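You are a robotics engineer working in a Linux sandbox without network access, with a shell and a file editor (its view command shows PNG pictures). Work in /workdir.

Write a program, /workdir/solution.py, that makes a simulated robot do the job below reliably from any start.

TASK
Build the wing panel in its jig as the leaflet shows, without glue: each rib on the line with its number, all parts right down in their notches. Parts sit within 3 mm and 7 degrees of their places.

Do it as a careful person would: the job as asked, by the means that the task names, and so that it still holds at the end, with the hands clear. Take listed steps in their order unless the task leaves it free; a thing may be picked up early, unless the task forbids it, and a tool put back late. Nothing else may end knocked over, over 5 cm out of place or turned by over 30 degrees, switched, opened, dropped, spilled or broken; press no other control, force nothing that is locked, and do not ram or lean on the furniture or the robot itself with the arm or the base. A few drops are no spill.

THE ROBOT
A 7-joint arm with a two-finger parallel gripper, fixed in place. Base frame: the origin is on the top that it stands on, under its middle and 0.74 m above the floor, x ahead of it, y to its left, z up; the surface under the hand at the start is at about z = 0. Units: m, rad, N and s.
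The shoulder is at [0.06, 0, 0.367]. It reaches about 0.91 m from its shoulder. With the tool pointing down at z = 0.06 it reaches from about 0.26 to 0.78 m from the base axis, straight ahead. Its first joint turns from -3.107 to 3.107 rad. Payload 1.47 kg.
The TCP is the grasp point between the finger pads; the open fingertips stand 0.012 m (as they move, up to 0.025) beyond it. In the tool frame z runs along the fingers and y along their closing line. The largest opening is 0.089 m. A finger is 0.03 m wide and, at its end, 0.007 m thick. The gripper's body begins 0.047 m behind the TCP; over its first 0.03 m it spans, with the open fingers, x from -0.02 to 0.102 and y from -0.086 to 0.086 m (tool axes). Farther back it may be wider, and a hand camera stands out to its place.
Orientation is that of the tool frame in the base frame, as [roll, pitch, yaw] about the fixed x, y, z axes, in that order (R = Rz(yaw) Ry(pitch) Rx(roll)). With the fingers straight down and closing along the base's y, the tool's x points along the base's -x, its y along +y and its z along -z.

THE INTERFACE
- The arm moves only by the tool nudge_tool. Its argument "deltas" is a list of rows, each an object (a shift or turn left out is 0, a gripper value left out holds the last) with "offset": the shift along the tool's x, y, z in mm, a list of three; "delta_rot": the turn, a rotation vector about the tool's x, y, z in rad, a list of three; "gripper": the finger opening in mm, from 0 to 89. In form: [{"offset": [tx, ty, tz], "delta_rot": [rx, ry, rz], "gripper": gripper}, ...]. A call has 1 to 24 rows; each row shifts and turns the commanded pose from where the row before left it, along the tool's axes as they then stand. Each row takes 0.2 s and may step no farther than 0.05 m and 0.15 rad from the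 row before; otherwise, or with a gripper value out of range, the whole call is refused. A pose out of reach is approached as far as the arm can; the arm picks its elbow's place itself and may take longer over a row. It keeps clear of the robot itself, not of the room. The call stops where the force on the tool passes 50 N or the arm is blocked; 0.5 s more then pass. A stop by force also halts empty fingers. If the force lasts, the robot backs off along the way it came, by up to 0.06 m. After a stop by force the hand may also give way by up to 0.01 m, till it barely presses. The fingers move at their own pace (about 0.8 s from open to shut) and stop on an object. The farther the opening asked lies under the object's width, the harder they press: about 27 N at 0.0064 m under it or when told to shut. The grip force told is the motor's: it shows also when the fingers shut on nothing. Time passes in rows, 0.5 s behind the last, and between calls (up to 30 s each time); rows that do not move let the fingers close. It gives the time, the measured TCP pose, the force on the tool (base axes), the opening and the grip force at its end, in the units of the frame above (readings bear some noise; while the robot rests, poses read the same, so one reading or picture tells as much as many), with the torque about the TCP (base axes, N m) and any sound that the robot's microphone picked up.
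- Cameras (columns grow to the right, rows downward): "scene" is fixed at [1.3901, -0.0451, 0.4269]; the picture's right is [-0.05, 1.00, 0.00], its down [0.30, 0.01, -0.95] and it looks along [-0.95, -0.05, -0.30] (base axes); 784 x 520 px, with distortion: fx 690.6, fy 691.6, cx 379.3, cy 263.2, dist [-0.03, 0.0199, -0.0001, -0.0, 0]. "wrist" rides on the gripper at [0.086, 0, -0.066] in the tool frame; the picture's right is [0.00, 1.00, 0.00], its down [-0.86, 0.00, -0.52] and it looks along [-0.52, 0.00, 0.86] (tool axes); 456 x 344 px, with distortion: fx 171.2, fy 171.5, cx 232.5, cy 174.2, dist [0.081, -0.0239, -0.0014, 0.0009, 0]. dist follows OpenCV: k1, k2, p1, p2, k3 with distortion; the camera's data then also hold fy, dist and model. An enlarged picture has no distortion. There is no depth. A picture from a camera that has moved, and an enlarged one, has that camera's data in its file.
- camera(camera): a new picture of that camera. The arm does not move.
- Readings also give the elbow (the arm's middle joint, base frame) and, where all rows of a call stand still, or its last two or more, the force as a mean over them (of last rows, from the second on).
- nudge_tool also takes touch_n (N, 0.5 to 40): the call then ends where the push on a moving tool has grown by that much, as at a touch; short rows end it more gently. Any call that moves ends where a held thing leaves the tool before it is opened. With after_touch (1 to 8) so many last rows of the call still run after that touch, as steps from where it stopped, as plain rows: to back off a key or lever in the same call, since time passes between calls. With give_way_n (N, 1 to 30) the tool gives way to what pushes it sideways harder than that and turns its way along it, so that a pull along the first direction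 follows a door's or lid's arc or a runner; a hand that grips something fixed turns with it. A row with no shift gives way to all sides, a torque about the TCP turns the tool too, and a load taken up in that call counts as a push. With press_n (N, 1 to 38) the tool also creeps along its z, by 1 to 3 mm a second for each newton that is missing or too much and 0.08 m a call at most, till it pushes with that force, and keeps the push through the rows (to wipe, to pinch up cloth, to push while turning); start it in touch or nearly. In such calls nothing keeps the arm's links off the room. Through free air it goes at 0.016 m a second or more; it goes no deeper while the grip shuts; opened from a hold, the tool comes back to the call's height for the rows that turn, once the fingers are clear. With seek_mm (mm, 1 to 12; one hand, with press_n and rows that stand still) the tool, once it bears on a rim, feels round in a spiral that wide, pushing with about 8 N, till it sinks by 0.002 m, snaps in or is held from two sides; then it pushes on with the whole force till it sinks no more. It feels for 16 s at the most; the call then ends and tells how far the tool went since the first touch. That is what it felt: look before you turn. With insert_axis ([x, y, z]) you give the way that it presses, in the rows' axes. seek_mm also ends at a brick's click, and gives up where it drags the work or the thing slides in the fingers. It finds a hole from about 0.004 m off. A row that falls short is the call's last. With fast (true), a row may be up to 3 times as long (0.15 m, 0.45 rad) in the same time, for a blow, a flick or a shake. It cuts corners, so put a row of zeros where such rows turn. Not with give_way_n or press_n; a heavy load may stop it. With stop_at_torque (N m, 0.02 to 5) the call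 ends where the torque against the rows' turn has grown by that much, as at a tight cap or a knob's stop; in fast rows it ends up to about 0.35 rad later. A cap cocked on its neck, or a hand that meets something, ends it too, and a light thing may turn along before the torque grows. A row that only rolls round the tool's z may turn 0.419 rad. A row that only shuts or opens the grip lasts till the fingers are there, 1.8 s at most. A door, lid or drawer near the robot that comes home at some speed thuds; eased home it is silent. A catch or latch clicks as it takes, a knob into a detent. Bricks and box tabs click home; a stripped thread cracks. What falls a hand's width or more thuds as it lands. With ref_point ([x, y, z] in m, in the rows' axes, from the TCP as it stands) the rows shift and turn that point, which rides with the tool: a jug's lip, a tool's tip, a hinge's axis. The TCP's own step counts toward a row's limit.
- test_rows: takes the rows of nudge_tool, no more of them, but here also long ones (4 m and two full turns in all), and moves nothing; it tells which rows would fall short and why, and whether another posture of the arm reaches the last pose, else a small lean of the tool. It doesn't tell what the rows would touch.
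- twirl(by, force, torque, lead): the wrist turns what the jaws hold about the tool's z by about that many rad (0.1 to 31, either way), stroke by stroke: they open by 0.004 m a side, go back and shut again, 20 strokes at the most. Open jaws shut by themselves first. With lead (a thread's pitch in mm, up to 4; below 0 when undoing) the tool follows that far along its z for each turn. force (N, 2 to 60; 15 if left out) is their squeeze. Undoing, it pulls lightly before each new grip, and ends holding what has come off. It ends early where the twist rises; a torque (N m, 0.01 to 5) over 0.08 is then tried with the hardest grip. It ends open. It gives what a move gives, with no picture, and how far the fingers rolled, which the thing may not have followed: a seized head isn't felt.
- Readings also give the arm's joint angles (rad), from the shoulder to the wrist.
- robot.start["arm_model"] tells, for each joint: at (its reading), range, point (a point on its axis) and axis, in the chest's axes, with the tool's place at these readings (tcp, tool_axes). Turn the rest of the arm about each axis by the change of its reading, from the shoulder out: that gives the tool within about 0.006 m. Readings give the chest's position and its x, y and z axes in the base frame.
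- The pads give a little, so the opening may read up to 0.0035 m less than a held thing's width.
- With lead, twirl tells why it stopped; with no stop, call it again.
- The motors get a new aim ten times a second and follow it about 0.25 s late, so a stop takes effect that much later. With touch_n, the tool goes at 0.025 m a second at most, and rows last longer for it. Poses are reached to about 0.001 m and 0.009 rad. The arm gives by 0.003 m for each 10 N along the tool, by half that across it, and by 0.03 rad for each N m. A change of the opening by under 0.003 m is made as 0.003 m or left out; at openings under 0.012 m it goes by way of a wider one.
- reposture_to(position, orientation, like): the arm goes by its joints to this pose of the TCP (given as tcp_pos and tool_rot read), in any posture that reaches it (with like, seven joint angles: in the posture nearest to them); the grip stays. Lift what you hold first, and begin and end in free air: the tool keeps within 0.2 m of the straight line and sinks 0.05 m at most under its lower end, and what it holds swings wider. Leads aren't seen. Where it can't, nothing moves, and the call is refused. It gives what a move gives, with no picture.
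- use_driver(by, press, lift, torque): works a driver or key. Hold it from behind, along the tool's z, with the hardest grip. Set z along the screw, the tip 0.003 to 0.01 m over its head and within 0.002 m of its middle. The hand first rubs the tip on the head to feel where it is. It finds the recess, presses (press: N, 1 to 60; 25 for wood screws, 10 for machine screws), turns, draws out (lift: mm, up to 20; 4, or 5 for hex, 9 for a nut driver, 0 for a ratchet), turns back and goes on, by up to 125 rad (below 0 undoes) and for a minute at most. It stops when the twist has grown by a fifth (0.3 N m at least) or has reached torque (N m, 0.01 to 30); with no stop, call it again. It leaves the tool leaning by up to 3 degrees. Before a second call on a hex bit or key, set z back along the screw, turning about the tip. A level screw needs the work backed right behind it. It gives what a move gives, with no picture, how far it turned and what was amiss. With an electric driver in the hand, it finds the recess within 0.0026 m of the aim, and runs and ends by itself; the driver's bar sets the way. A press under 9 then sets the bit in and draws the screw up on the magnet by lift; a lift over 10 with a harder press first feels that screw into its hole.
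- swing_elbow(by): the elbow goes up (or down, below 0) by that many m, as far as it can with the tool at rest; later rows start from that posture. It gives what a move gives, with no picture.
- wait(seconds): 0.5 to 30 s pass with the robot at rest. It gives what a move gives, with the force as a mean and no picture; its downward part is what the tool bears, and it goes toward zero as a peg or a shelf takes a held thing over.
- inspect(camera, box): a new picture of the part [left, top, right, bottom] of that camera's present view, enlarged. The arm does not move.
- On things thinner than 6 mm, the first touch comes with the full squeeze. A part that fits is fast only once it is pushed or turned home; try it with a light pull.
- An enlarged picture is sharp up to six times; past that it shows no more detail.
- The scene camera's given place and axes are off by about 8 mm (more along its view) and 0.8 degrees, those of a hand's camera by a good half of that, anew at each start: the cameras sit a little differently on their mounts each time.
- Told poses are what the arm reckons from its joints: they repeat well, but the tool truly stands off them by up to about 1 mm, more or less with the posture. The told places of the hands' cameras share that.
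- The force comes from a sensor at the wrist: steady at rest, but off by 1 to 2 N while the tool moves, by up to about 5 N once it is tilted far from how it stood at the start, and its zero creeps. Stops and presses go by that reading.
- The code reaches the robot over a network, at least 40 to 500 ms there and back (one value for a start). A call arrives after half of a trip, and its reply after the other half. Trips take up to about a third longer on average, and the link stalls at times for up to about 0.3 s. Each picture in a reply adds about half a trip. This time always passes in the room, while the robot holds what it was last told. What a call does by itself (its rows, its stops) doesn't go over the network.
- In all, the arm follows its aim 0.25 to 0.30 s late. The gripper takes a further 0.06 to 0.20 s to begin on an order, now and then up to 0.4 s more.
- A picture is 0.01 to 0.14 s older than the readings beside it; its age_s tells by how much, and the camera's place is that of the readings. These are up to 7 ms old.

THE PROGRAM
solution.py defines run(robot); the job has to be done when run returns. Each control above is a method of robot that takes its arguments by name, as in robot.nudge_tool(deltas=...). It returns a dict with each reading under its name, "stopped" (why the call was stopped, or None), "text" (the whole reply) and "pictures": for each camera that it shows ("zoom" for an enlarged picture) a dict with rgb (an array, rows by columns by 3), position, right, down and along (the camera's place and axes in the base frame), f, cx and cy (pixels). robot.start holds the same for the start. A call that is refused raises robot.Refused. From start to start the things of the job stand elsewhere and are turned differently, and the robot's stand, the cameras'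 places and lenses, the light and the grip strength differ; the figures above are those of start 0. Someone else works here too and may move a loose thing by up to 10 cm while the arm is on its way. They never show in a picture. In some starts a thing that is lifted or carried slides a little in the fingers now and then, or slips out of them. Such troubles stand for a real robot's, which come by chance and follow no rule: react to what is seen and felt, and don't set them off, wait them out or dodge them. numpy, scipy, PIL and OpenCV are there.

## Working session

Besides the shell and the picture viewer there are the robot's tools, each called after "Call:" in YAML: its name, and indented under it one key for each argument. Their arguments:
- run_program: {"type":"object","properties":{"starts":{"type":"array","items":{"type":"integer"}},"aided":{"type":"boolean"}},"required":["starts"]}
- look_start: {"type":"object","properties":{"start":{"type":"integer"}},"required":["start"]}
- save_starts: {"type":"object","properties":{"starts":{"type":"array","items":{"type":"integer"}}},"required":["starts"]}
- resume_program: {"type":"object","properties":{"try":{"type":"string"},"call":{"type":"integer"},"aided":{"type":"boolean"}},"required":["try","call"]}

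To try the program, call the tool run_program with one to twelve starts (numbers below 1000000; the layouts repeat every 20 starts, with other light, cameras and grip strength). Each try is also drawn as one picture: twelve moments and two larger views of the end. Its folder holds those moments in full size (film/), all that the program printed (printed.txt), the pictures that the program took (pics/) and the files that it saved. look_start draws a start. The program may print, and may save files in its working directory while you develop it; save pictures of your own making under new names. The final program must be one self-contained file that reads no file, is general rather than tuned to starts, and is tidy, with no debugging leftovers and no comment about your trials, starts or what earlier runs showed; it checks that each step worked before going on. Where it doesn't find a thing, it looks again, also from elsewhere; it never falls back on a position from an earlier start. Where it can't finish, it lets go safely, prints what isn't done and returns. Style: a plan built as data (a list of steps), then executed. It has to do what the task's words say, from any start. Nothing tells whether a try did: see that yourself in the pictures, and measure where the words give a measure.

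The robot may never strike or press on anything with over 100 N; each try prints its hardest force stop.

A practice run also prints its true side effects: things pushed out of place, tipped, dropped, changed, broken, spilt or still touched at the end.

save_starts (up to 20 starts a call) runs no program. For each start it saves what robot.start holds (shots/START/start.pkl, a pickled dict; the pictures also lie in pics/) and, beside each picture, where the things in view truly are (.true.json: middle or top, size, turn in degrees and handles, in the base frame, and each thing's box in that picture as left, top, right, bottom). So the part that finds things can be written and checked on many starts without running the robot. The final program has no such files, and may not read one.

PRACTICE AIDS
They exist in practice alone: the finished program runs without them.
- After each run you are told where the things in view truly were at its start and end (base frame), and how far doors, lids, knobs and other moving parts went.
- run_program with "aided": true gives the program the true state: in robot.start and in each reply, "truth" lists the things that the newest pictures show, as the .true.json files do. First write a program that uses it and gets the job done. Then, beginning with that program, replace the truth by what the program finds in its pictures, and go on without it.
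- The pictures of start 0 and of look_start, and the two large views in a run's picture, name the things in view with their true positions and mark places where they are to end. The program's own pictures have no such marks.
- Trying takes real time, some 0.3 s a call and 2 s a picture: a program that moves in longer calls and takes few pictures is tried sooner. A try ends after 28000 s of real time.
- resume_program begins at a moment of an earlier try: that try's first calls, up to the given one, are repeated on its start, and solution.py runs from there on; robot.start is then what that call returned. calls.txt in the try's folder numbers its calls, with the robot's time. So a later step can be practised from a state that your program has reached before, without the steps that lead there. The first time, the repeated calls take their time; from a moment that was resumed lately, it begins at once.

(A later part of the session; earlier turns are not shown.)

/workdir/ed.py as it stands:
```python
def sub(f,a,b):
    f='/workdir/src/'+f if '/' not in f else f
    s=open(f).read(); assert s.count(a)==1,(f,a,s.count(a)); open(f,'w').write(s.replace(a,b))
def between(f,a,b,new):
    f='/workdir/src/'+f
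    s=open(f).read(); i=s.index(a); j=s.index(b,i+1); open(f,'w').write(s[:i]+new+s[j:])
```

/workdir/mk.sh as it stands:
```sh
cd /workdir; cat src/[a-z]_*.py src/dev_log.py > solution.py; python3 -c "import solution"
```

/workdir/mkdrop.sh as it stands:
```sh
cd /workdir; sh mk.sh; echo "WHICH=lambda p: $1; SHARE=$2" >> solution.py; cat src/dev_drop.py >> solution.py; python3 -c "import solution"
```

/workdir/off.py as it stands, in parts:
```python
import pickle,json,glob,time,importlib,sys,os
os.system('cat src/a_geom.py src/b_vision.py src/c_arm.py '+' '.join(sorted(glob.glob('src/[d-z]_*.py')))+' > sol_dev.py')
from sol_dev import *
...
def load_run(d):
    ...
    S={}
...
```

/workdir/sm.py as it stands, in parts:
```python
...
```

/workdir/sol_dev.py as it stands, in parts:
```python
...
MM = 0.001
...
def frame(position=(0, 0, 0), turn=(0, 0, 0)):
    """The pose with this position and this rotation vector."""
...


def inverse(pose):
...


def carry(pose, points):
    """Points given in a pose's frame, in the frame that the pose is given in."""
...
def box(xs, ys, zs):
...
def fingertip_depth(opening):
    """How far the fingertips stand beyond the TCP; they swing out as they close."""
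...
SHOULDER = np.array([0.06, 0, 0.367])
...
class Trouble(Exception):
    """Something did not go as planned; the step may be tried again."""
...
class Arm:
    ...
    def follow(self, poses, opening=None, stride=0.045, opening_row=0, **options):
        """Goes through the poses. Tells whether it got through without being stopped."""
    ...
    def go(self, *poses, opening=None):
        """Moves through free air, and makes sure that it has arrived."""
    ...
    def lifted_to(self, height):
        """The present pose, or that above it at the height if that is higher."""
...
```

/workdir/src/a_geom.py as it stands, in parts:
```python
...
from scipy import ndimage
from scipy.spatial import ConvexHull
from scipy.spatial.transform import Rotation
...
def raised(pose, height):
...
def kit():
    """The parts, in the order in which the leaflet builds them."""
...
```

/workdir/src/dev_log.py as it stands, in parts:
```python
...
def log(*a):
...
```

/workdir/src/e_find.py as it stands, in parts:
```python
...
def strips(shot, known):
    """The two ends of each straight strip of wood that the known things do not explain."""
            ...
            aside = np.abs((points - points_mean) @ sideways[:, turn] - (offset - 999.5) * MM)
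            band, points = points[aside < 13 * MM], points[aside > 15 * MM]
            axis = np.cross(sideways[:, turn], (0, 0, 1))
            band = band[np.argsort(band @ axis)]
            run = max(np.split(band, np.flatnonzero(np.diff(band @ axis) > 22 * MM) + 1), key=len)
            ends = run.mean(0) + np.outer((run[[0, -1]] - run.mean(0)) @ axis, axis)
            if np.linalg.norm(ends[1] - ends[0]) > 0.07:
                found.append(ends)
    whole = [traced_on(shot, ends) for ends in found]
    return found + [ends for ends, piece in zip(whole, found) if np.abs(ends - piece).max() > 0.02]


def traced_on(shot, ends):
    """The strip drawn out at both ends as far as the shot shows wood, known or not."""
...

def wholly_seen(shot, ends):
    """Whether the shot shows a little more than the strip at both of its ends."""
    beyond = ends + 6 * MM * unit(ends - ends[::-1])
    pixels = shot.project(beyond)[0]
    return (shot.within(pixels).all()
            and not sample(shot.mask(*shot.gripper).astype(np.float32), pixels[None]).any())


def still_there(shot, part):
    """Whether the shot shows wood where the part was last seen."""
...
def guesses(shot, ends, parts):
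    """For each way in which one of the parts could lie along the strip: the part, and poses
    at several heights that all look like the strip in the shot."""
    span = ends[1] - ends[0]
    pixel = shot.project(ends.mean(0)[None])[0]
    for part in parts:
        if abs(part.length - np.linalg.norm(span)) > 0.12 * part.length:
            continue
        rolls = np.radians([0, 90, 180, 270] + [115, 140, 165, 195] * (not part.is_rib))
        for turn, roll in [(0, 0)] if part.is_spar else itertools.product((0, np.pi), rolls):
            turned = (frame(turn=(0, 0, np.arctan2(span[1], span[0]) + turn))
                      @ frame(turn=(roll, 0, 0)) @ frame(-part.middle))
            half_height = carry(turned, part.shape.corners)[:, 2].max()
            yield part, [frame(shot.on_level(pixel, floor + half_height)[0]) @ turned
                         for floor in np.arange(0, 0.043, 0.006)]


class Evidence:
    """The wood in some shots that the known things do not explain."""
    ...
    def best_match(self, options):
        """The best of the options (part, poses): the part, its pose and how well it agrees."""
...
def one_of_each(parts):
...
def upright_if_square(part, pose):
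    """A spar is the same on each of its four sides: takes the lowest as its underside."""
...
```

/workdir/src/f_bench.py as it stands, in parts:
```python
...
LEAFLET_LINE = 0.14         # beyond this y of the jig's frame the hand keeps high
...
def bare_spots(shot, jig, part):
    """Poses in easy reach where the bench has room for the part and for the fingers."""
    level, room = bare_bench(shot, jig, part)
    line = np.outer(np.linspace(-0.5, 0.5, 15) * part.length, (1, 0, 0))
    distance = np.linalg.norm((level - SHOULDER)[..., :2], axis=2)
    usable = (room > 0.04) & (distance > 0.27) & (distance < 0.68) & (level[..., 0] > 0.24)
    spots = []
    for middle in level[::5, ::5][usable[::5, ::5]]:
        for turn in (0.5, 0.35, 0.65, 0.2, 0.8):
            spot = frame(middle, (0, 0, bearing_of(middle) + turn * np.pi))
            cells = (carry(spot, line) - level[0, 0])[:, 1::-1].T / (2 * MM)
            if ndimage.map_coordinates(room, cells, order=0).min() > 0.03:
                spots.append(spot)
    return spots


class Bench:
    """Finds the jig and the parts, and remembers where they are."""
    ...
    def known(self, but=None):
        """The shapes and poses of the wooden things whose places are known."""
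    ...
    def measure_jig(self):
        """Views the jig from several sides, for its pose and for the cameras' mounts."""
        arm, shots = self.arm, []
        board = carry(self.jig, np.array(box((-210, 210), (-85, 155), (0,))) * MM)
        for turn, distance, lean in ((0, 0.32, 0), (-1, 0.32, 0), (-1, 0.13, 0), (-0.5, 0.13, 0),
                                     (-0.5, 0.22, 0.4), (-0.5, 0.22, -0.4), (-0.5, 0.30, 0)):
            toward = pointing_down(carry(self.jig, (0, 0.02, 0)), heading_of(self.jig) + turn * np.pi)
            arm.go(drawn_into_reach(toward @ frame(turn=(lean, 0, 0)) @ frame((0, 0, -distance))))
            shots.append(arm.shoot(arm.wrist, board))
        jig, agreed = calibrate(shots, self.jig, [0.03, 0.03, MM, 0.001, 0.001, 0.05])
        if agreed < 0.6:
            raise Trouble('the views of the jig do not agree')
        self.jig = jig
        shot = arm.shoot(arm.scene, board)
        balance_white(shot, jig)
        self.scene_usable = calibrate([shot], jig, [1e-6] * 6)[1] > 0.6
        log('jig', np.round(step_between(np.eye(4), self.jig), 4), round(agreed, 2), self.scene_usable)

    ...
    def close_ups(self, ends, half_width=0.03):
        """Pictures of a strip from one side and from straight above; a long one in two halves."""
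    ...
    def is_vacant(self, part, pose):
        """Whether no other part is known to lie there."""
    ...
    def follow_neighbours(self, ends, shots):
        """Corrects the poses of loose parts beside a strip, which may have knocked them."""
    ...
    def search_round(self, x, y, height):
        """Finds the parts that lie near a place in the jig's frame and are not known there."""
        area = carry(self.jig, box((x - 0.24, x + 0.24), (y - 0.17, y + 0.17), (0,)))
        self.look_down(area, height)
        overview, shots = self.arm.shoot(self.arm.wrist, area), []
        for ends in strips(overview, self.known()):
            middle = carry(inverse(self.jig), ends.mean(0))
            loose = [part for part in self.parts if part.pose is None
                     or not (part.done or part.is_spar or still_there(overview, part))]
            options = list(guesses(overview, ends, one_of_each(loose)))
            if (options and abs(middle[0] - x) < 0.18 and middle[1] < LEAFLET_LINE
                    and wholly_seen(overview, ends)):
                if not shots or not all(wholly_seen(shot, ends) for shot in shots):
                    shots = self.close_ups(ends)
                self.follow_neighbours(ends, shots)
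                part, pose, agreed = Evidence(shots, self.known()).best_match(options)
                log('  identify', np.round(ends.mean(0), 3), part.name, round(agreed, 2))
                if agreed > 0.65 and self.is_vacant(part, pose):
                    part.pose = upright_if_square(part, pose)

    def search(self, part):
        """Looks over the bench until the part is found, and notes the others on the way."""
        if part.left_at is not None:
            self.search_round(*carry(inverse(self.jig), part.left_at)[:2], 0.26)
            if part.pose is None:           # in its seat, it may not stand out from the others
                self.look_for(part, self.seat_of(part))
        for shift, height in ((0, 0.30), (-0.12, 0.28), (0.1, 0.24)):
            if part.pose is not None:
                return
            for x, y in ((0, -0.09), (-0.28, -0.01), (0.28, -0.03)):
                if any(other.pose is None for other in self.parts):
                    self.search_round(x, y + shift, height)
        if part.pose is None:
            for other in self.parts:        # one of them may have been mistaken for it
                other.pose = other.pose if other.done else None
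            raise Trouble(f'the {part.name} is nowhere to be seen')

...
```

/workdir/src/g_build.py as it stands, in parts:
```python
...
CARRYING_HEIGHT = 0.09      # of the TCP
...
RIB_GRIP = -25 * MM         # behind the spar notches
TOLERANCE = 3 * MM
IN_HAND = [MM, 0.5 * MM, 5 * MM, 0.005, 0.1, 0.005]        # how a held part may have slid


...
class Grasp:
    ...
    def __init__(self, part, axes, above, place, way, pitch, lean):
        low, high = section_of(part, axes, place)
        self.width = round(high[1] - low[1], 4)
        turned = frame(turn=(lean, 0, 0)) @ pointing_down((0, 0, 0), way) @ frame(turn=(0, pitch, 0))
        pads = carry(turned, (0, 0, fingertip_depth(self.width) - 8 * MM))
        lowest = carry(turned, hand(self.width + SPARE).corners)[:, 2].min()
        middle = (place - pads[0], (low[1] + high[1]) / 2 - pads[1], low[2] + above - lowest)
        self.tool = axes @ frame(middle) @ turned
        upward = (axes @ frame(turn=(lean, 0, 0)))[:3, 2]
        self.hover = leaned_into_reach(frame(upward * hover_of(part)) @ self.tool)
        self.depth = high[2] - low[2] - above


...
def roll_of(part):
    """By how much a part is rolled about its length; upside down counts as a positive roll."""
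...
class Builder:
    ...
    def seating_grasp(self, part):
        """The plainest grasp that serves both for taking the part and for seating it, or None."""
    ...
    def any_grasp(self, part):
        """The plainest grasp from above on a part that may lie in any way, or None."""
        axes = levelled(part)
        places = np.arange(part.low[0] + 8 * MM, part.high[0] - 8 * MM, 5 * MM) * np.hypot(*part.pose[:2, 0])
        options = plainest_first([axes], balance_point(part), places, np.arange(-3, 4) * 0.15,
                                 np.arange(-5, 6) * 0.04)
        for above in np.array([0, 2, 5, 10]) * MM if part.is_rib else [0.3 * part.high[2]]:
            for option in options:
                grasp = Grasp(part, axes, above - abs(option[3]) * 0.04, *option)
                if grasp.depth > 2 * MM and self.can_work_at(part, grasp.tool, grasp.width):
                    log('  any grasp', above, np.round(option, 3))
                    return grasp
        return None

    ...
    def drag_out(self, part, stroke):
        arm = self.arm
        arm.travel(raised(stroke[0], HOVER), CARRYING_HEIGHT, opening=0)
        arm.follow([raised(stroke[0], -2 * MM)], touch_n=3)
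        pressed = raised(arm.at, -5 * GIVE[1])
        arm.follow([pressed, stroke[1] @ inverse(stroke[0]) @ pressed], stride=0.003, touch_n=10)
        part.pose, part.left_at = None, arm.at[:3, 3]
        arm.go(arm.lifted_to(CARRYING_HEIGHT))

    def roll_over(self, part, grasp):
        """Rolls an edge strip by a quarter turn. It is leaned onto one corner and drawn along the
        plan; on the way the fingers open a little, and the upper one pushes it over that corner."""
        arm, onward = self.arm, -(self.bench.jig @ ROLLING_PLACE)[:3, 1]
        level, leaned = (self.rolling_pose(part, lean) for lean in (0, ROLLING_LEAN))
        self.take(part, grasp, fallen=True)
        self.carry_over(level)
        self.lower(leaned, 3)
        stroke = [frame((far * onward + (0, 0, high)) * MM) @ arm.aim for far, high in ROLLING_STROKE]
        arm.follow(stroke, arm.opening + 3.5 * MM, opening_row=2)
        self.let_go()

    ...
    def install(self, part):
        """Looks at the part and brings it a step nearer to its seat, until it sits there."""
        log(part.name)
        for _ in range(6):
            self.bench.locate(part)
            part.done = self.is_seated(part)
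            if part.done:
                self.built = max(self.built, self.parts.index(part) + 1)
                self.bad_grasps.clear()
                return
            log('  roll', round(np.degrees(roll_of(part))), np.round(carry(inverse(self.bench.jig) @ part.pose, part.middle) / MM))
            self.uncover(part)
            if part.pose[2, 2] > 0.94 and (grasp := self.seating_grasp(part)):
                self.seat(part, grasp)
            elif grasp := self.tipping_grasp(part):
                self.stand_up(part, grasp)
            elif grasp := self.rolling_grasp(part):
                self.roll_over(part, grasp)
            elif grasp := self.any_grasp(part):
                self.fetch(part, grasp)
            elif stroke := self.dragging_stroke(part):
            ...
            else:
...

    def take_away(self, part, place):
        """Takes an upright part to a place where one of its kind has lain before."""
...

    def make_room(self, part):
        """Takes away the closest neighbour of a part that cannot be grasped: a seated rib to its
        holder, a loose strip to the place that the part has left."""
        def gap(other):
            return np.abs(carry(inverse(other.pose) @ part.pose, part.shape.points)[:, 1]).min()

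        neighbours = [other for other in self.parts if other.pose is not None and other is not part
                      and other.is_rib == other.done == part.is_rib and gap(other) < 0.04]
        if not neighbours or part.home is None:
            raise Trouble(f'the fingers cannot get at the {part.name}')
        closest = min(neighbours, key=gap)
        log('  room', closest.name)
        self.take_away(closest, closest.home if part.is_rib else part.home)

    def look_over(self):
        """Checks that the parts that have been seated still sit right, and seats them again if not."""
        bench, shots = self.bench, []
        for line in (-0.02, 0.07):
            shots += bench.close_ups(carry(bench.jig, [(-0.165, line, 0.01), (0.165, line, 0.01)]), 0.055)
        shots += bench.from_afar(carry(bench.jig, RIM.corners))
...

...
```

```bash
cd /workdir && cat > e1.py <<'EOF'
from ed import *
sub('e_find.py','''    whole = [traced_on(shot, ends) for ends in found]
    return found + [ends for ends, piece in zip(whole, found) if np.abs(ends - piece).max() > 0.02]
''','''    return found
''')
sub('e_find.py','''def wholly_seen(shot, ends):''','''def readings_of(shot, ends):
    """The strip's ends as found, and also as traced on if known things may hide its true ends."""
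    whole = traced_on(shot, ends)
    readings = [ends, whole] if np.linalg.norm(whole - ends) > 0.012 else [ends]
    return [reading for reading in readings if wholly_seen(shot, reading)]


def wholly_seen(shot, ends):''')
sub('e_find.py','''        rolls = np.radians([0, 90, 180, 270] + [115, 140, 165, 195] * (not part.is_rib))
''','''        aslant = [45, 135, 225, 315] if part.is_rib else [115, 140, 165, 195]
        rolls = np.radians([0, 90, 180, 270] + aslant)
''')
between('f_bench.py','        for ends in strips(overview','    def search(self','''        for strip in strips(overview, self.known()):
            middle = carry(inverse(self.jig), strip.mean(0))
            if abs(middle[0] - x) > 0.18 or middle[1] > LEAFLET_LINE:
                continue
            loose = [part for part in self.parts if part.pose is None
                     or not (part.done or part.is_spar or still_there(overview, part))]
            options = []
            for reading in readings_of(overview, strip):
                if more := list(guesses(overview, reading, one_of_each(loose))):
                    options, ends = options + more, reading
            if options:
                if not shots or not all(wholly_seen(shot, ends) for shot in shots):
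                    shots = self.close_ups(ends)
                self.follow_neighbours(ends, shots)
                part, pose, agreed = Evidence(shots, self.known()).best_match(options)
                log('  identify', np.round(ends.mean(0), 3), part.name, round(agreed, 2))
                if agreed > 0.65 and self.is_vacant(part, pose):
                    part.pose = upright_if_square(part, pose)

''')
sub('g_build.py','''        self.depth = high[2] - low[2] - above
''','''        tips = box((-15 * MM, 15 * MM), (-self.width / 2, self.width / 2), [fingertip_depth(self.width)])
        heights = carry(frame(middle) @ turned, tips)[:, 2].reshape(2, 2)
        self.depth = high[2] - heights.min(0).max()     # how far down its sides both pads reach
        self.rise = high[2] - low[2] - above            # of the part over the lowest fingertip
''')
EOF
python3 e1.py; grep -n "depth" src/g_build.py
```

```text
39:        pads = carry(turned, (0, 0, fingertip_depth(self.width) - 8 * MM))
45:        tips = box((-15 * MM, 15 * MM), (-self.width / 2, self.width / 2), [fingertip_depth(self.width)])
47:        self.depth = high[2] - heights.min(0).max()     # how far down its sides both pads reach
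62:    return raised(axes @ pointing_down(place, easier_way(axes)), fingertip_depth(0))
79:    pads = np.array([0, 0, fingertip_depth(part.width) - 8 * MM])
88:    return np.any((np.abs(x) < 10 * MM) & (z < fingertip_depth(part.width) - 1.5 * MM))
194:                if grasp.depth > 2 * MM and self.can_work_at(part, grasp.tool, grasp.width):
216:            arm.go(raised(grasp.tool, grasp.depth + 8 * MM))
217:            astride = arm.press_down(raised(grasp.tool, MM), 3) < grasp.depth - 2.5 * MM
281:        pads = frame((0, 0, fingertip_depth(part.width) - 4 * MM))
418:        put = pointing_down(spot[:3, 3] + (0, 0, fingertip_depth(part.width)), heading_of(spot))
```

```bash
cd /workdir && cat > e1.py <<'EOF'
from ed import *
sub('g_build.py','arm.go(raised(grasp.tool, grasp.depth + 8 * MM))','arm.go(raised(grasp.tool, grasp.rise + 8 * MM))')
sub('g_build.py','np.array([0, 2, 5, 10]) * MM if part.is_rib','np.array([0, 2, 5, 10, 14, 18]) * MM if part.is_rib')
between('g_build.py','    def make_room','    def look_over','''    def make_room(self, part):
        """Clears away the closest neighbour of a part that cannot be grasped. A loose rib is seated
        ahead of its turn, a seated one goes back to its holder, and a loose strip goes to the
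        place that the part has left."""
        def gap(other):
            return distance.cdist(*(carry(p.pose, p.shape.points) for p in (part, other))).min()

        neighbours = [other for other in self.parts if other is not part and other.pose is not None
                      and other.is_rib == part.is_rib and (other.is_rib or not other.done)]
        for other in sorted(neighbours, key=gap):
            if gap(other) < 0.035 and other.pose[2, 2] > UPRIGHT and self.seating_grasp(other):
                log('  room', other.name)
                if other.is_rib and not other.done:
                    return self.install(other)
                if (place := other.home if other.is_rib else part.home) is not None:
                    return self.take_away(other, place)
        raise Trouble(f'the fingers cannot get at the {part.name}')

''')
sub('g_build.py','part.pose[2, 2] > 0.94 and','part.pose[2, 2] > UPRIGHT and')
sub('g_build.py','TOLERANCE = 3 * MM\n','TOLERANCE = 3 * MM\nUPRIGHT = np.cos(0.35)\n')
sub('a_geom.py','from scipy.spatial import ConvexHull','from scipy.spatial import ConvexHull, distance')
sub('f_bench.py','''    distance = np.linalg.norm((level - SHOULDER)[..., :2], axis=2)
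    usable = (room > 0.04) & (distance > 0.27) & (distance < 0.68)''','''    out = np.linalg.norm((level - SHOULDER)[..., :2], axis=2)
    usable = (room > 0.04) & (out > 0.27) & (out < 0.68)''')
sub('f_bench.py','for turn, distance, lean in','for turn, far, lean in')
sub('f_bench.py','frame((0, 0, -distance))','frame((0, 0, -far))')
between('g_build.py','        arm.follow([raised(stroke[0], -2 * MM)], touch_n=3)','    def roll_over','''        arm.follow([raised(stroke[0], -2 * MM)], touch_n=3)
        arm.follow([arm.aim] * 8, press_n=4)
        arm.follow([stroke[1] @ inverse(stroke[0]) @ arm.aim], stride=0.003, touch_n=10)
        part.pose, part.left_at = None, arm.at[:3, 3]
        arm.follow([arm.lifted_to(CARRYING_HEIGHT)])
        arm.aim = arm.at

''')
EOF
python3 e1.py; cat > t32.py <<'EOF'
"""t32.py run k0 k1 lostpart ndone: replays the identification after a drop"""
from off import *
np.set_printoptions(suppress=True,linewidth=200,precision=3)
L,S=load_run('runs/'+sys.argv[1]);J=L['jig'];P=kit();ks=[k for k in S if int(sys.argv[2])<=k<=int(sys.argv[3])];j=int(sys.argv[4])
for i,p in enumerate(P): p.pose=J@p.seat if i<j else None if i==j else L['first'][p.name]
B=Bench(None,P);B.jig=J
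import types
B.arm=types.SimpleNamespace(wrist=0,shoot=lambda *a:S[ks[0]]);B.look_down=lambda *a:0;B.close_ups=lambda e:[S[k] for k in ks[1:]]
t=time.time();B.search_round(float(sys.argv[5]),0,0);print(time.time()-t,P[j].pose is not None and (carry(inverse(J)@P[j].pose,P[j].middle),np.degrees(roll_of(P[j]))))
EOF
python3 t32.py 036_start13 292 296 4 0 | cut -c1-200; python3 t32.py 036_start14 409 413 8 -0.2 | cut -c1-200
```

```text
  neighbour leading edge 0.58 0.76 [-0.8 -0.5 -0.  -1.9  0.1  0.4]
  neighbour lower spar 0.81 0.85 [  0.   -0.1   0.  -10.3  -0.   -2.8]
  neighbour trailing edge 0.82 0.9 [ 0.2 -0.3  0.   1.3 -0.1 -2.2]
       | rib 2 10375 0.85 0.89 [0.02 1.   0.  ] 37 | rib 5 9895 0.76 0.73 [-0.01  1.   -0.01] 38 | rib 5 9217 0.38 0.45 [ 0.01  0.75 -0.66] 37
  identify [ 0.452 -0.177  0.018] rib 2 0.85
3.6014597415924072 (array([0.021, 0.036, 0.014]), np.float64(89.95620924005512))
       | rib 6 5947 0.96 0.94 [ 0.09  0.72 -0.69] 50 | rib 7 5809 0.86 0.88 [ 0.08  0.72 -0.69] 50 | rib 8 5624 0.80 0.85 [ 0.07  0.72 -0.69] 50
  identify [ 0.486 -0.301  0.018] rib 6 0.94
4.679762840270996 (array([-0.191, -0.015, -0.002]), np.float64(133.9207386371209))
```

```bash
cd /workdir && sh mkdrop.sh "p.is_rib or p.name=='top spar'" 0.9
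```

```text
(no output)
```

Call:
run_program:
  starts: [11,13,2,14]

```text
start 11: the program ran to its end; ended at 744 s after 468 calls; force stops 0; side effects: none; picture: runs/037_start11/film.png
truly, at the start (base frame, m): leading edge middle [0.636, -0.032, 0.019], turned 132.0 degrees; trailing edge middle [0.556, -0.104, 0.018], turned 132.0 degrees; spruce spar middle [0.609, -0.056, 0.016], turned 132.0 degrees; spruce spar middle [0.583, -0.08, 0.016], turned 132.0 degrees; wing rib middle [0.682, -0.389, 0.019], turned 135.0 degrees; wing rib middle [0.28, 0.004, 0.019], turned 127.0 degrees; wing rib middle [0.71, -0.409, 0.019], turned 135.0 degrees; wing rib middle [0.64, -0.334, 0.019], turned 135.0 degrees; wing rib middle [0.246, 0.064, 0.019], turned 127.0 degrees; wing rib middle [0.668, -0.354, 0.019], turned 135.0 degrees; wing rib middle [0.312, -0.014, 0.019], turned 127.0 degrees; wing rib middle [0.273, 0.042, 0.019], turned 127.0 degrees; stick rest middle [0.596, -0.068, 0.006], turned 132.0 degrees; rib holder middle [0.282, 0.027, 0.007], turned 127.0 degrees
truly, at the end (base frame, m): leading edge middle [0.511, -0.146, 0.019], turned 135.0 degrees; trailing edge middle [0.414, -0.243, 0.018], turned 127.0 degrees; spruce spar middle [0.609, -0.056, 0.016], turned 132.0 degrees; spruce spar middle [0.482, -0.177, 0.016], turned 135.0 degrees; wing rib middle [0.559, -0.306, 0.025], turned 135.0 degrees; wing rib middle [0.531, -0.274, 0.025], turned 135.0 degrees; wing rib middle [0.505, -0.242, 0.025], turned 135.0 degrees; wing rib middle [0.618, -0.323, 0.002], turned -23.0 degrees; wing rib middle [0.246, 0.064, 0.019], turned 127.0 degrees; wing rib middle [0.669, -0.352, 0.019], turned 137.0 degrees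; wing rib middle [0.312, -0.015, 0.019], turned 127.0 degrees; wing rib middle [0.273, 0.042, 0.019], turned 127.0 degrees; rib holder middle [0.684, -0.361, 0.007], turned 137.0 degrees; black banana plug middle [0.702, -0.553, 0.006], turned 135.0 degrees; black test lead middle [0.781, -0.518, 0.003]; stick rest middle [0.596, -0.068, 0.006], turned 132.0 degrees
Trying to seat the rib 1: dropped on purpose.
Trying to seat the rib 2: dropped on purpose.
Trying to seat the rib 3: dropped on purpose.
Trying to seat the rib 3: the fingers did not close on the rib 3.
Trying to seat the rib 3: the fingers did not close on the rib 3.
Trying to seat the rib 4: dropped on purpose.
Trying to seat the rib 4: the fingers did not close on the rib 4.
Trying to seat the rib 4: the fingers cannot get at the rib 4.
Trying to seat the rib 4: the fingers cannot get at the rib 4.
Trying to seat the rib 4: the fingers cannot get at the rib 4.
Not done: seat the rib 4; seat the rib 5; seat the rib 6; seat the rib 7; seat the rib 8; look the ribs over; seat the top spar; look the panel over.

start 13: the program ran to its end; ended at 695 s after 385 calls; force stops 0; side effects: none; picture: runs/037_start13/film.png
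truly, at the start (base frame, m): leading edge middle [0.498, -0.226, 0.019], turned 120.0 degrees; trailing edge middle [0.476, -0.024, 0.018], turned 134.0 degrees; spruce spar middle [0.527, 0.026, 0.016], turned 134.0 degrees; spruce spar middle [0.502, 0.001, 0.016], turned 134.0 degrees; wing rib middle [0.682, -0.389, 0.019], turned 135.0 degrees; wing rib middle [0.264, 0.004, 0.019], turned 109.0 degrees; wing rib middle [0.71, -0.409, 0.019], turned 135.0 degrees; wing rib middle [0.64, -0.334, 0.019], turned 135.0 degrees; wing rib middle [0.25, 0.071, 0.019], turned 109.0 degrees; wing rib middle [0.668, -0.354, 0.019], turned 135.0 degrees; wing rib middle [0.289, -0.023, 0.019], turned 109.0 degrees; wing rib middle [0.269, 0.042, 0.019], turned 109.0 degrees; leaflet middle [0.318, -0.371, 0.133], turned 136.0 degrees; glue bottle middle [0.439, -0.65, 0.088], turned 155.0 degrees; rib holder middle [0.683, -0.364, 0.007], turned 135.0 degrees
truly, at the end (base frame, m): leading edge middle [0.51, -0.146, 0.019], turned 135.0 degrees; trailing edge middle [0.414, -0.243, 0.018], turned 127.0 degrees; spruce spar middle [0.527, 0.026, 0.016], turned 134.0 degrees; spruce spar middle [0.481, -0.177, 0.016], turned 135.0 degrees; wing rib middle [0.603, -0.336, 0.002], turned -80.0 degrees; wing rib middle [0.264, 0.004, 0.019], turned 109.0 degrees; wing rib middle [0.712, -0.412, 0.019], turned 135.0 degrees; wing rib middle [0.621, -0.329, 0.011], turned -45.0 degrees; wing rib middle [0.25, 0.071, 0.019], turned 109.0 degrees; wing rib middle [0.671, -0.357, 0.019], turned 134.0 degrees; wing rib middle [0.289, -0.023, 0.019], turned 109.0 degrees; wing rib middle [0.269, 0.042, 0.019], turned 109.0 degrees; rib holder middle [0.272, 0.025, 0.007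], turned 109.0 degrees; stick rest middle [0.515, 0.013, 0.006], turned 134.0 degrees; leaflet middle [0.318, -0.371, 0.133], turned 136.0 degrees
Trying to seat the rib 1: dropped on purpose.
Trying to seat the rib 1: dropped on purpose.
Trying to seat the rib 1: the rib 1 is nowhere to be seen.
Trying to seat the rib 1: the rib 1 is nowhere to be seen.
Trying to seat the rib 1: the rib 1 is nowhere to be seen.
Not done: seat the rib 1; seat the rib 2; seat the rib 3; seat the rib 4; seat the rib 5; seat the rib 6; seat the rib 7; seat the rib 8; look the ribs over; seat the top spar; look the panel over.

start 2: the program ran to its end; ended at 1359 s after 816 calls; force stops 0; side effects: none; picture: runs/037_start2/film.png
truly, at the start (base frame, m): leading edge middle [0.536, -0.01, 0.019], turned 136.0 degrees; trailing edge middle [0.46, -0.087, 0.018], turned 136.0 degrees; spruce spar middle [0.511, -0.036, 0.016], turned 136.0 degrees; spruce spar middle [0.486, -0.061, 0.016], turned 136.0 degrees; wing rib middle [0.628, -0.37, 0.019], turned 137.0 degrees; wing rib middle [0.222, 0.007, 0.019], turned 128.0 degrees; wing rib middle [0.657, -0.389, 0.019], turned 137.0 degrees; wing rib middle [0.584, -0.318, 0.019], turned 137.0 degrees; wing rib middle [0.187, 0.066, 0.019], turned 128.0 degrees; wing rib middle [0.613, -0.337, 0.019], turned 137.0 degrees; wing rib middle [0.255, -0.01, 0.019], turned 128.0 degrees; wing rib middle [0.215, 0.045, 0.019], turned 128.0 degrees; leaflet middle [0.19, -0.407, 0.133], turned 137.0 degrees; masking tape middle [-0.078, -0.233, 0.013], turned -45.0 degrees
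truly, at the end (base frame, m): leading edge middle [0.44, -0.146, 0.019], turned 135.0 degrees; trailing edge middle [0.343, -0.244, 0.018], turned 127.0 degrees; spruce spar middle [0.511, -0.036, 0.016], turned 136.0 degrees; spruce spar middle [0.411, -0.177, 0.016], turned 135.0 degrees; wing rib middle [0.489, -0.306, 0.025], turned 135.0 degrees; wing rib middle [0.461, -0.274, 0.025], turned 135.0 degrees; wing rib middle [0.433, -0.243, 0.025], turned 135.0 degrees; wing rib middle [0.406, -0.211, 0.025], turned 135.0 degrees; wing rib middle [0.378, -0.179, 0.025], turned 135.0 degrees; wing rib middle [0.35, -0.147, 0.025], turned 135.0 degrees; wing rib middle [0.322, -0.115, 0.025], turned 135.0 degrees; wing rib middle [0.263, -0.038, 0.008], turned -45.0 degrees; rib holder middle [0.231, 0.032, 0.007], turned 124.0 degrees; stick rest middle [0.498, -0.048, 0.006], turned 136.0 degrees; leaflet middle [0.19, -0.407, 0.133], turned 137.0 degrees; masking tape middle [-0.078, -0.233, 0.013], turned -45.0 degrees
Trying to seat the rib 1: dropped on purpose.
Trying to seat the rib 2: dropped on purpose.
Trying to seat the rib 3: dropped on purpose.
Trying to seat the rib 5: dropped on purpose.
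Trying to seat the rib 5: dropped on purpose.
Trying to seat the rib 6: dropped on purpose.
Trying to seat the rib 7: dropped on purpose.
Trying to seat the rib 8: the rib 8 is nowhere to be seen.
Trying to seat the rib 8: the rib 8 is nowhere to be seen.
Trying to seat the rib 8: the rib 8 is nowhere to be seen.
Trying to seat the rib 8: the rib 8 is nowhere to be seen.
Trying to seat the rib 8: the rib 8 is nowhere to be seen.
Not done: seat the rib 8; look the ribs over; seat the top spar; look the panel over.

start 14: the program ran to its end; ended at 1523 s after 976 calls; force stops 0; side effects: none; picture: runs/037_start14/film.png
truly, at the start (base frame, m): leading edge middle [0.492, -0.024, 0.019], turned 135.0 degrees; trailing edge middle [0.415, -0.1, 0.018], turned 135.0 degrees; spruce spar middle [0.466, -0.049, 0.016], turned 135.0 degrees; spruce spar middle [0.44, -0.074, 0.016], turned 135.0 degrees; wing rib middle [0.547, -0.373, 0.019], turned 137.0 degrees; wing rib middle [0.243, 0.1, 0.019], turned 141.0 degrees; wing rib middle [0.576, -0.392, 0.019], turned 137.0 degrees; wing rib middle [0.504, -0.319, 0.019], turned 137.0 degrees; wing rib middle [0.196, 0.15, 0.019], turned 141.0 degrees; wing rib middle [0.532, -0.339, 0.019], turned 137.0 degrees; wing rib middle [0.279, 0.09, 0.019], turned 141.0 degrees; wing rib middle [0.228, 0.135, 0.019], turned 141.0 degrees; leaflet middle [0.136, -0.392, 0.133], turned 121.0 degrees; glue bottle middle [0.297, -0.65, 0.088], turned 155.0 degrees
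truly, at the end (base frame, m): leading edge middle [0.369, -0.146, 0.019], turned 135.0 degrees; trailing edge middle [0.272, -0.243, 0.018], turned 127.0 degrees; spruce spar middle [0.339, -0.177, 0.033], turned 135.0 degrees; spruce spar middle [0.34, -0.177, 0.016], turned 135.0 degrees; wing rib middle [0.417, -0.306, 0.025], turned 135.0 degrees; wing rib middle [0.39, -0.275, 0.025], turned 135.0 degrees; wing rib middle [0.362, -0.242, 0.025], turned 135.0 degrees; wing rib middle [0.334, -0.211, 0.025], turned 135.0 degrees; wing rib middle [0.307, -0.179, 0.025], turned 135.0 degrees; wing rib middle [0.279, -0.147, 0.025], turned 135.0 degrees; wing rib middle [0.251, -0.116, 0.025], turned 135.0 degrees; wing rib middle [0.223, -0.084, 0.025], turned 135.0 degrees; leaflet middle [0.136, -0.392, 0.133], turned 121.0 degrees; stick rest middle [0.453, -0.062, 0.006], turned 135.0 degrees; rib holder middle [0.546, -0.354, 0.007], turned 132.0 degrees; glue bottle middle [0.297, -0.65, 0.088], turned 155.0 degrees
Trying to seat the rib 1: dropped on purpose.
Trying to seat the rib 2: dropped on purpose.
Trying to seat the rib 3: dropped on purpose.
Trying to seat the rib 3: the fingers did not close on the rib 3.
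Trying to seat the rib 3: the fingers met something on their way to the rib 3.
Trying to seat the rib 3: the fingers met something on their way to the rib 3.
Trying to seat the rib 4: dropped on purpose.
Trying to seat the rib 5: dropped on purpose.
Trying to seat the rib 6: dropped on purpose.
Trying to seat the rib 7: dropped on purpose.
Trying to seat the rib 8: dropped on purpose.
Trying to seat the top spar: dropped on purpose.
Trying to seat the top spar: the fingers met something on their way to the top spar.
Trying to seat the top spar: the fingers met something on their way to the top spar.
The wing panel is built.
```

```bash
cd /workdir && python3 sm.py 037
```

```text
runs/037_start2 
   [164] rib 1 DROP z0.066 r0 [-291 -12 6] OK 
   [202] rib 2 DROP z r0 [209 7 1] any r0 [ 247 -200 1] OK 
   [267] rib 3 DROP z0.072 r0 [-324 -23 7] OK 
   [330] rib 5 DROP z r-90 [318 -13 4] room r0 [293 -20 7] 
   [351] rib 8 DROP z r-90 [326 10 3] any r-90 [ 238 -149 -10] tipped r0 [ 241 -203 1] OK 
   [457] rib 6 DROP z r0 [-195 -18 1] OK 
   [494] rib 7 DROP z r-90 [237 11 2] any r-90 [ 227 -193 -10] tipped r0 [ 228 -188 0] OK 
   rib 8 [636]!the rib 8 is nowhere to be seen [681]!the rib 8 is nowhere to be seen [725]!the rib 8 is nowhere to be seen [770]!the rib 8 is nowhere to be seen [814]!the rib 8 is nowhere to be seen 
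   => Not done: seat the rib 8; look the ribs over; seat the top spar; look the panel over.
runs/037_start11 r0 [ -8 -212 7] OK 
   [165] rib 1 DROP z r90 [-108 37 15] tipped r0 [ 214 -172 0] OK 
   [242] rib 2 DROP z r0 [196 16 1] OK 
   [283] rib 3 DROP z r90 [-244 26 4] any [309]!the fingers did not close on the rib 3 r90 [-243 16 3] any [328]!the fingers did not close on the rib 3 r91 [-242 20 3] any r91 [ 213 -187 -10] tipped r0 [ 227 -173 1] OK 
   [421] rib 4 DROP z r-53 [-195 7 -2] any [445]!the fingers did not close on the rib 4 r-90 [-200 7 -10] [456]!the fingers cannot get at the rib 4 r-90 [-201 7 -9] [461]!the fingers cannot get at the rib 4 r-90 [-201 7 -10] [466]!the fingers cannot get at the rib 4 
   => Not done: seat the rib 4; seat the rib 5; seat the rib 6; seat the rib 7; seat the rib 8; 
runs/037_start13 r0 [-47 23 7] OK 
   [170] rib 1 DROP z r90 [-200 26 -9] room r0 [-226 -1 6] 
   [197] rib 4 DROP z0.09 [255]!the rib 1 is nowhere to be seen [319]!the rib 1 is nowhere to be seen [383]!the rib 1 is nowhere to be seen 
   => Not done: seat the rib 1; seat the rib 2; seat the rib 3; seat the rib 4; seat the rib 5; 
runs/037_start14 r0 [ 0 -216 7] OK 
   [174] rib 1 DROP z r0 [-230 8 14] OK 
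   [218] rib 2 DROP z r0 [ 254 -124 13] OK 
   [259] rib 3 DROP z r90 [-276 -21 4] any [283]!the fingers did not close on the rib 3 r89 [-283 -23 3] any [301]!the fingers met something on their way to the rib 3 r89 [-283 -23 4] any [321]!the fingers met something on their way to the rib 3 r89 [-283 -23 4] any r90 [-247 -174 -10] tipped r-1 [-212 -205 1] OK 
   [427] rib 4 DROP z r90 [-185 -3 2] any r90 [-210 -218 -10] tipped r0 [-207 -206 1] OK 
   [537] rib 5 DROP z0.063 r0 [ 333 -128 6] OK 
   [579] rib 6 DROP z r0 [-80 5 20] OK 
   [618] rib 7 DROP z r91 [100 12 9] any r90 [-214 -141 -10] tipped r0 [-216 -162 0] OK 
   [728] rib 8 DROP z r-89 [199 -68 -10] any r-90 [-192 -150 -10] tipped r0 [-220 -203 0] OK 
   [848] top spar DROP z0.087 r1 [ 0 -68 -8] drag r1 [ -1 -78 -8] drag r1 [ -2 -85 -8] [890]!the fingers met something on their way to the top spar r1 [ -2 -85 -8] [902]!the fingers met something on their way to the top spar r1 [ -2 -85 -8] any r2 [ 1 -179 4] OK 
   => The wing panel is built.
```

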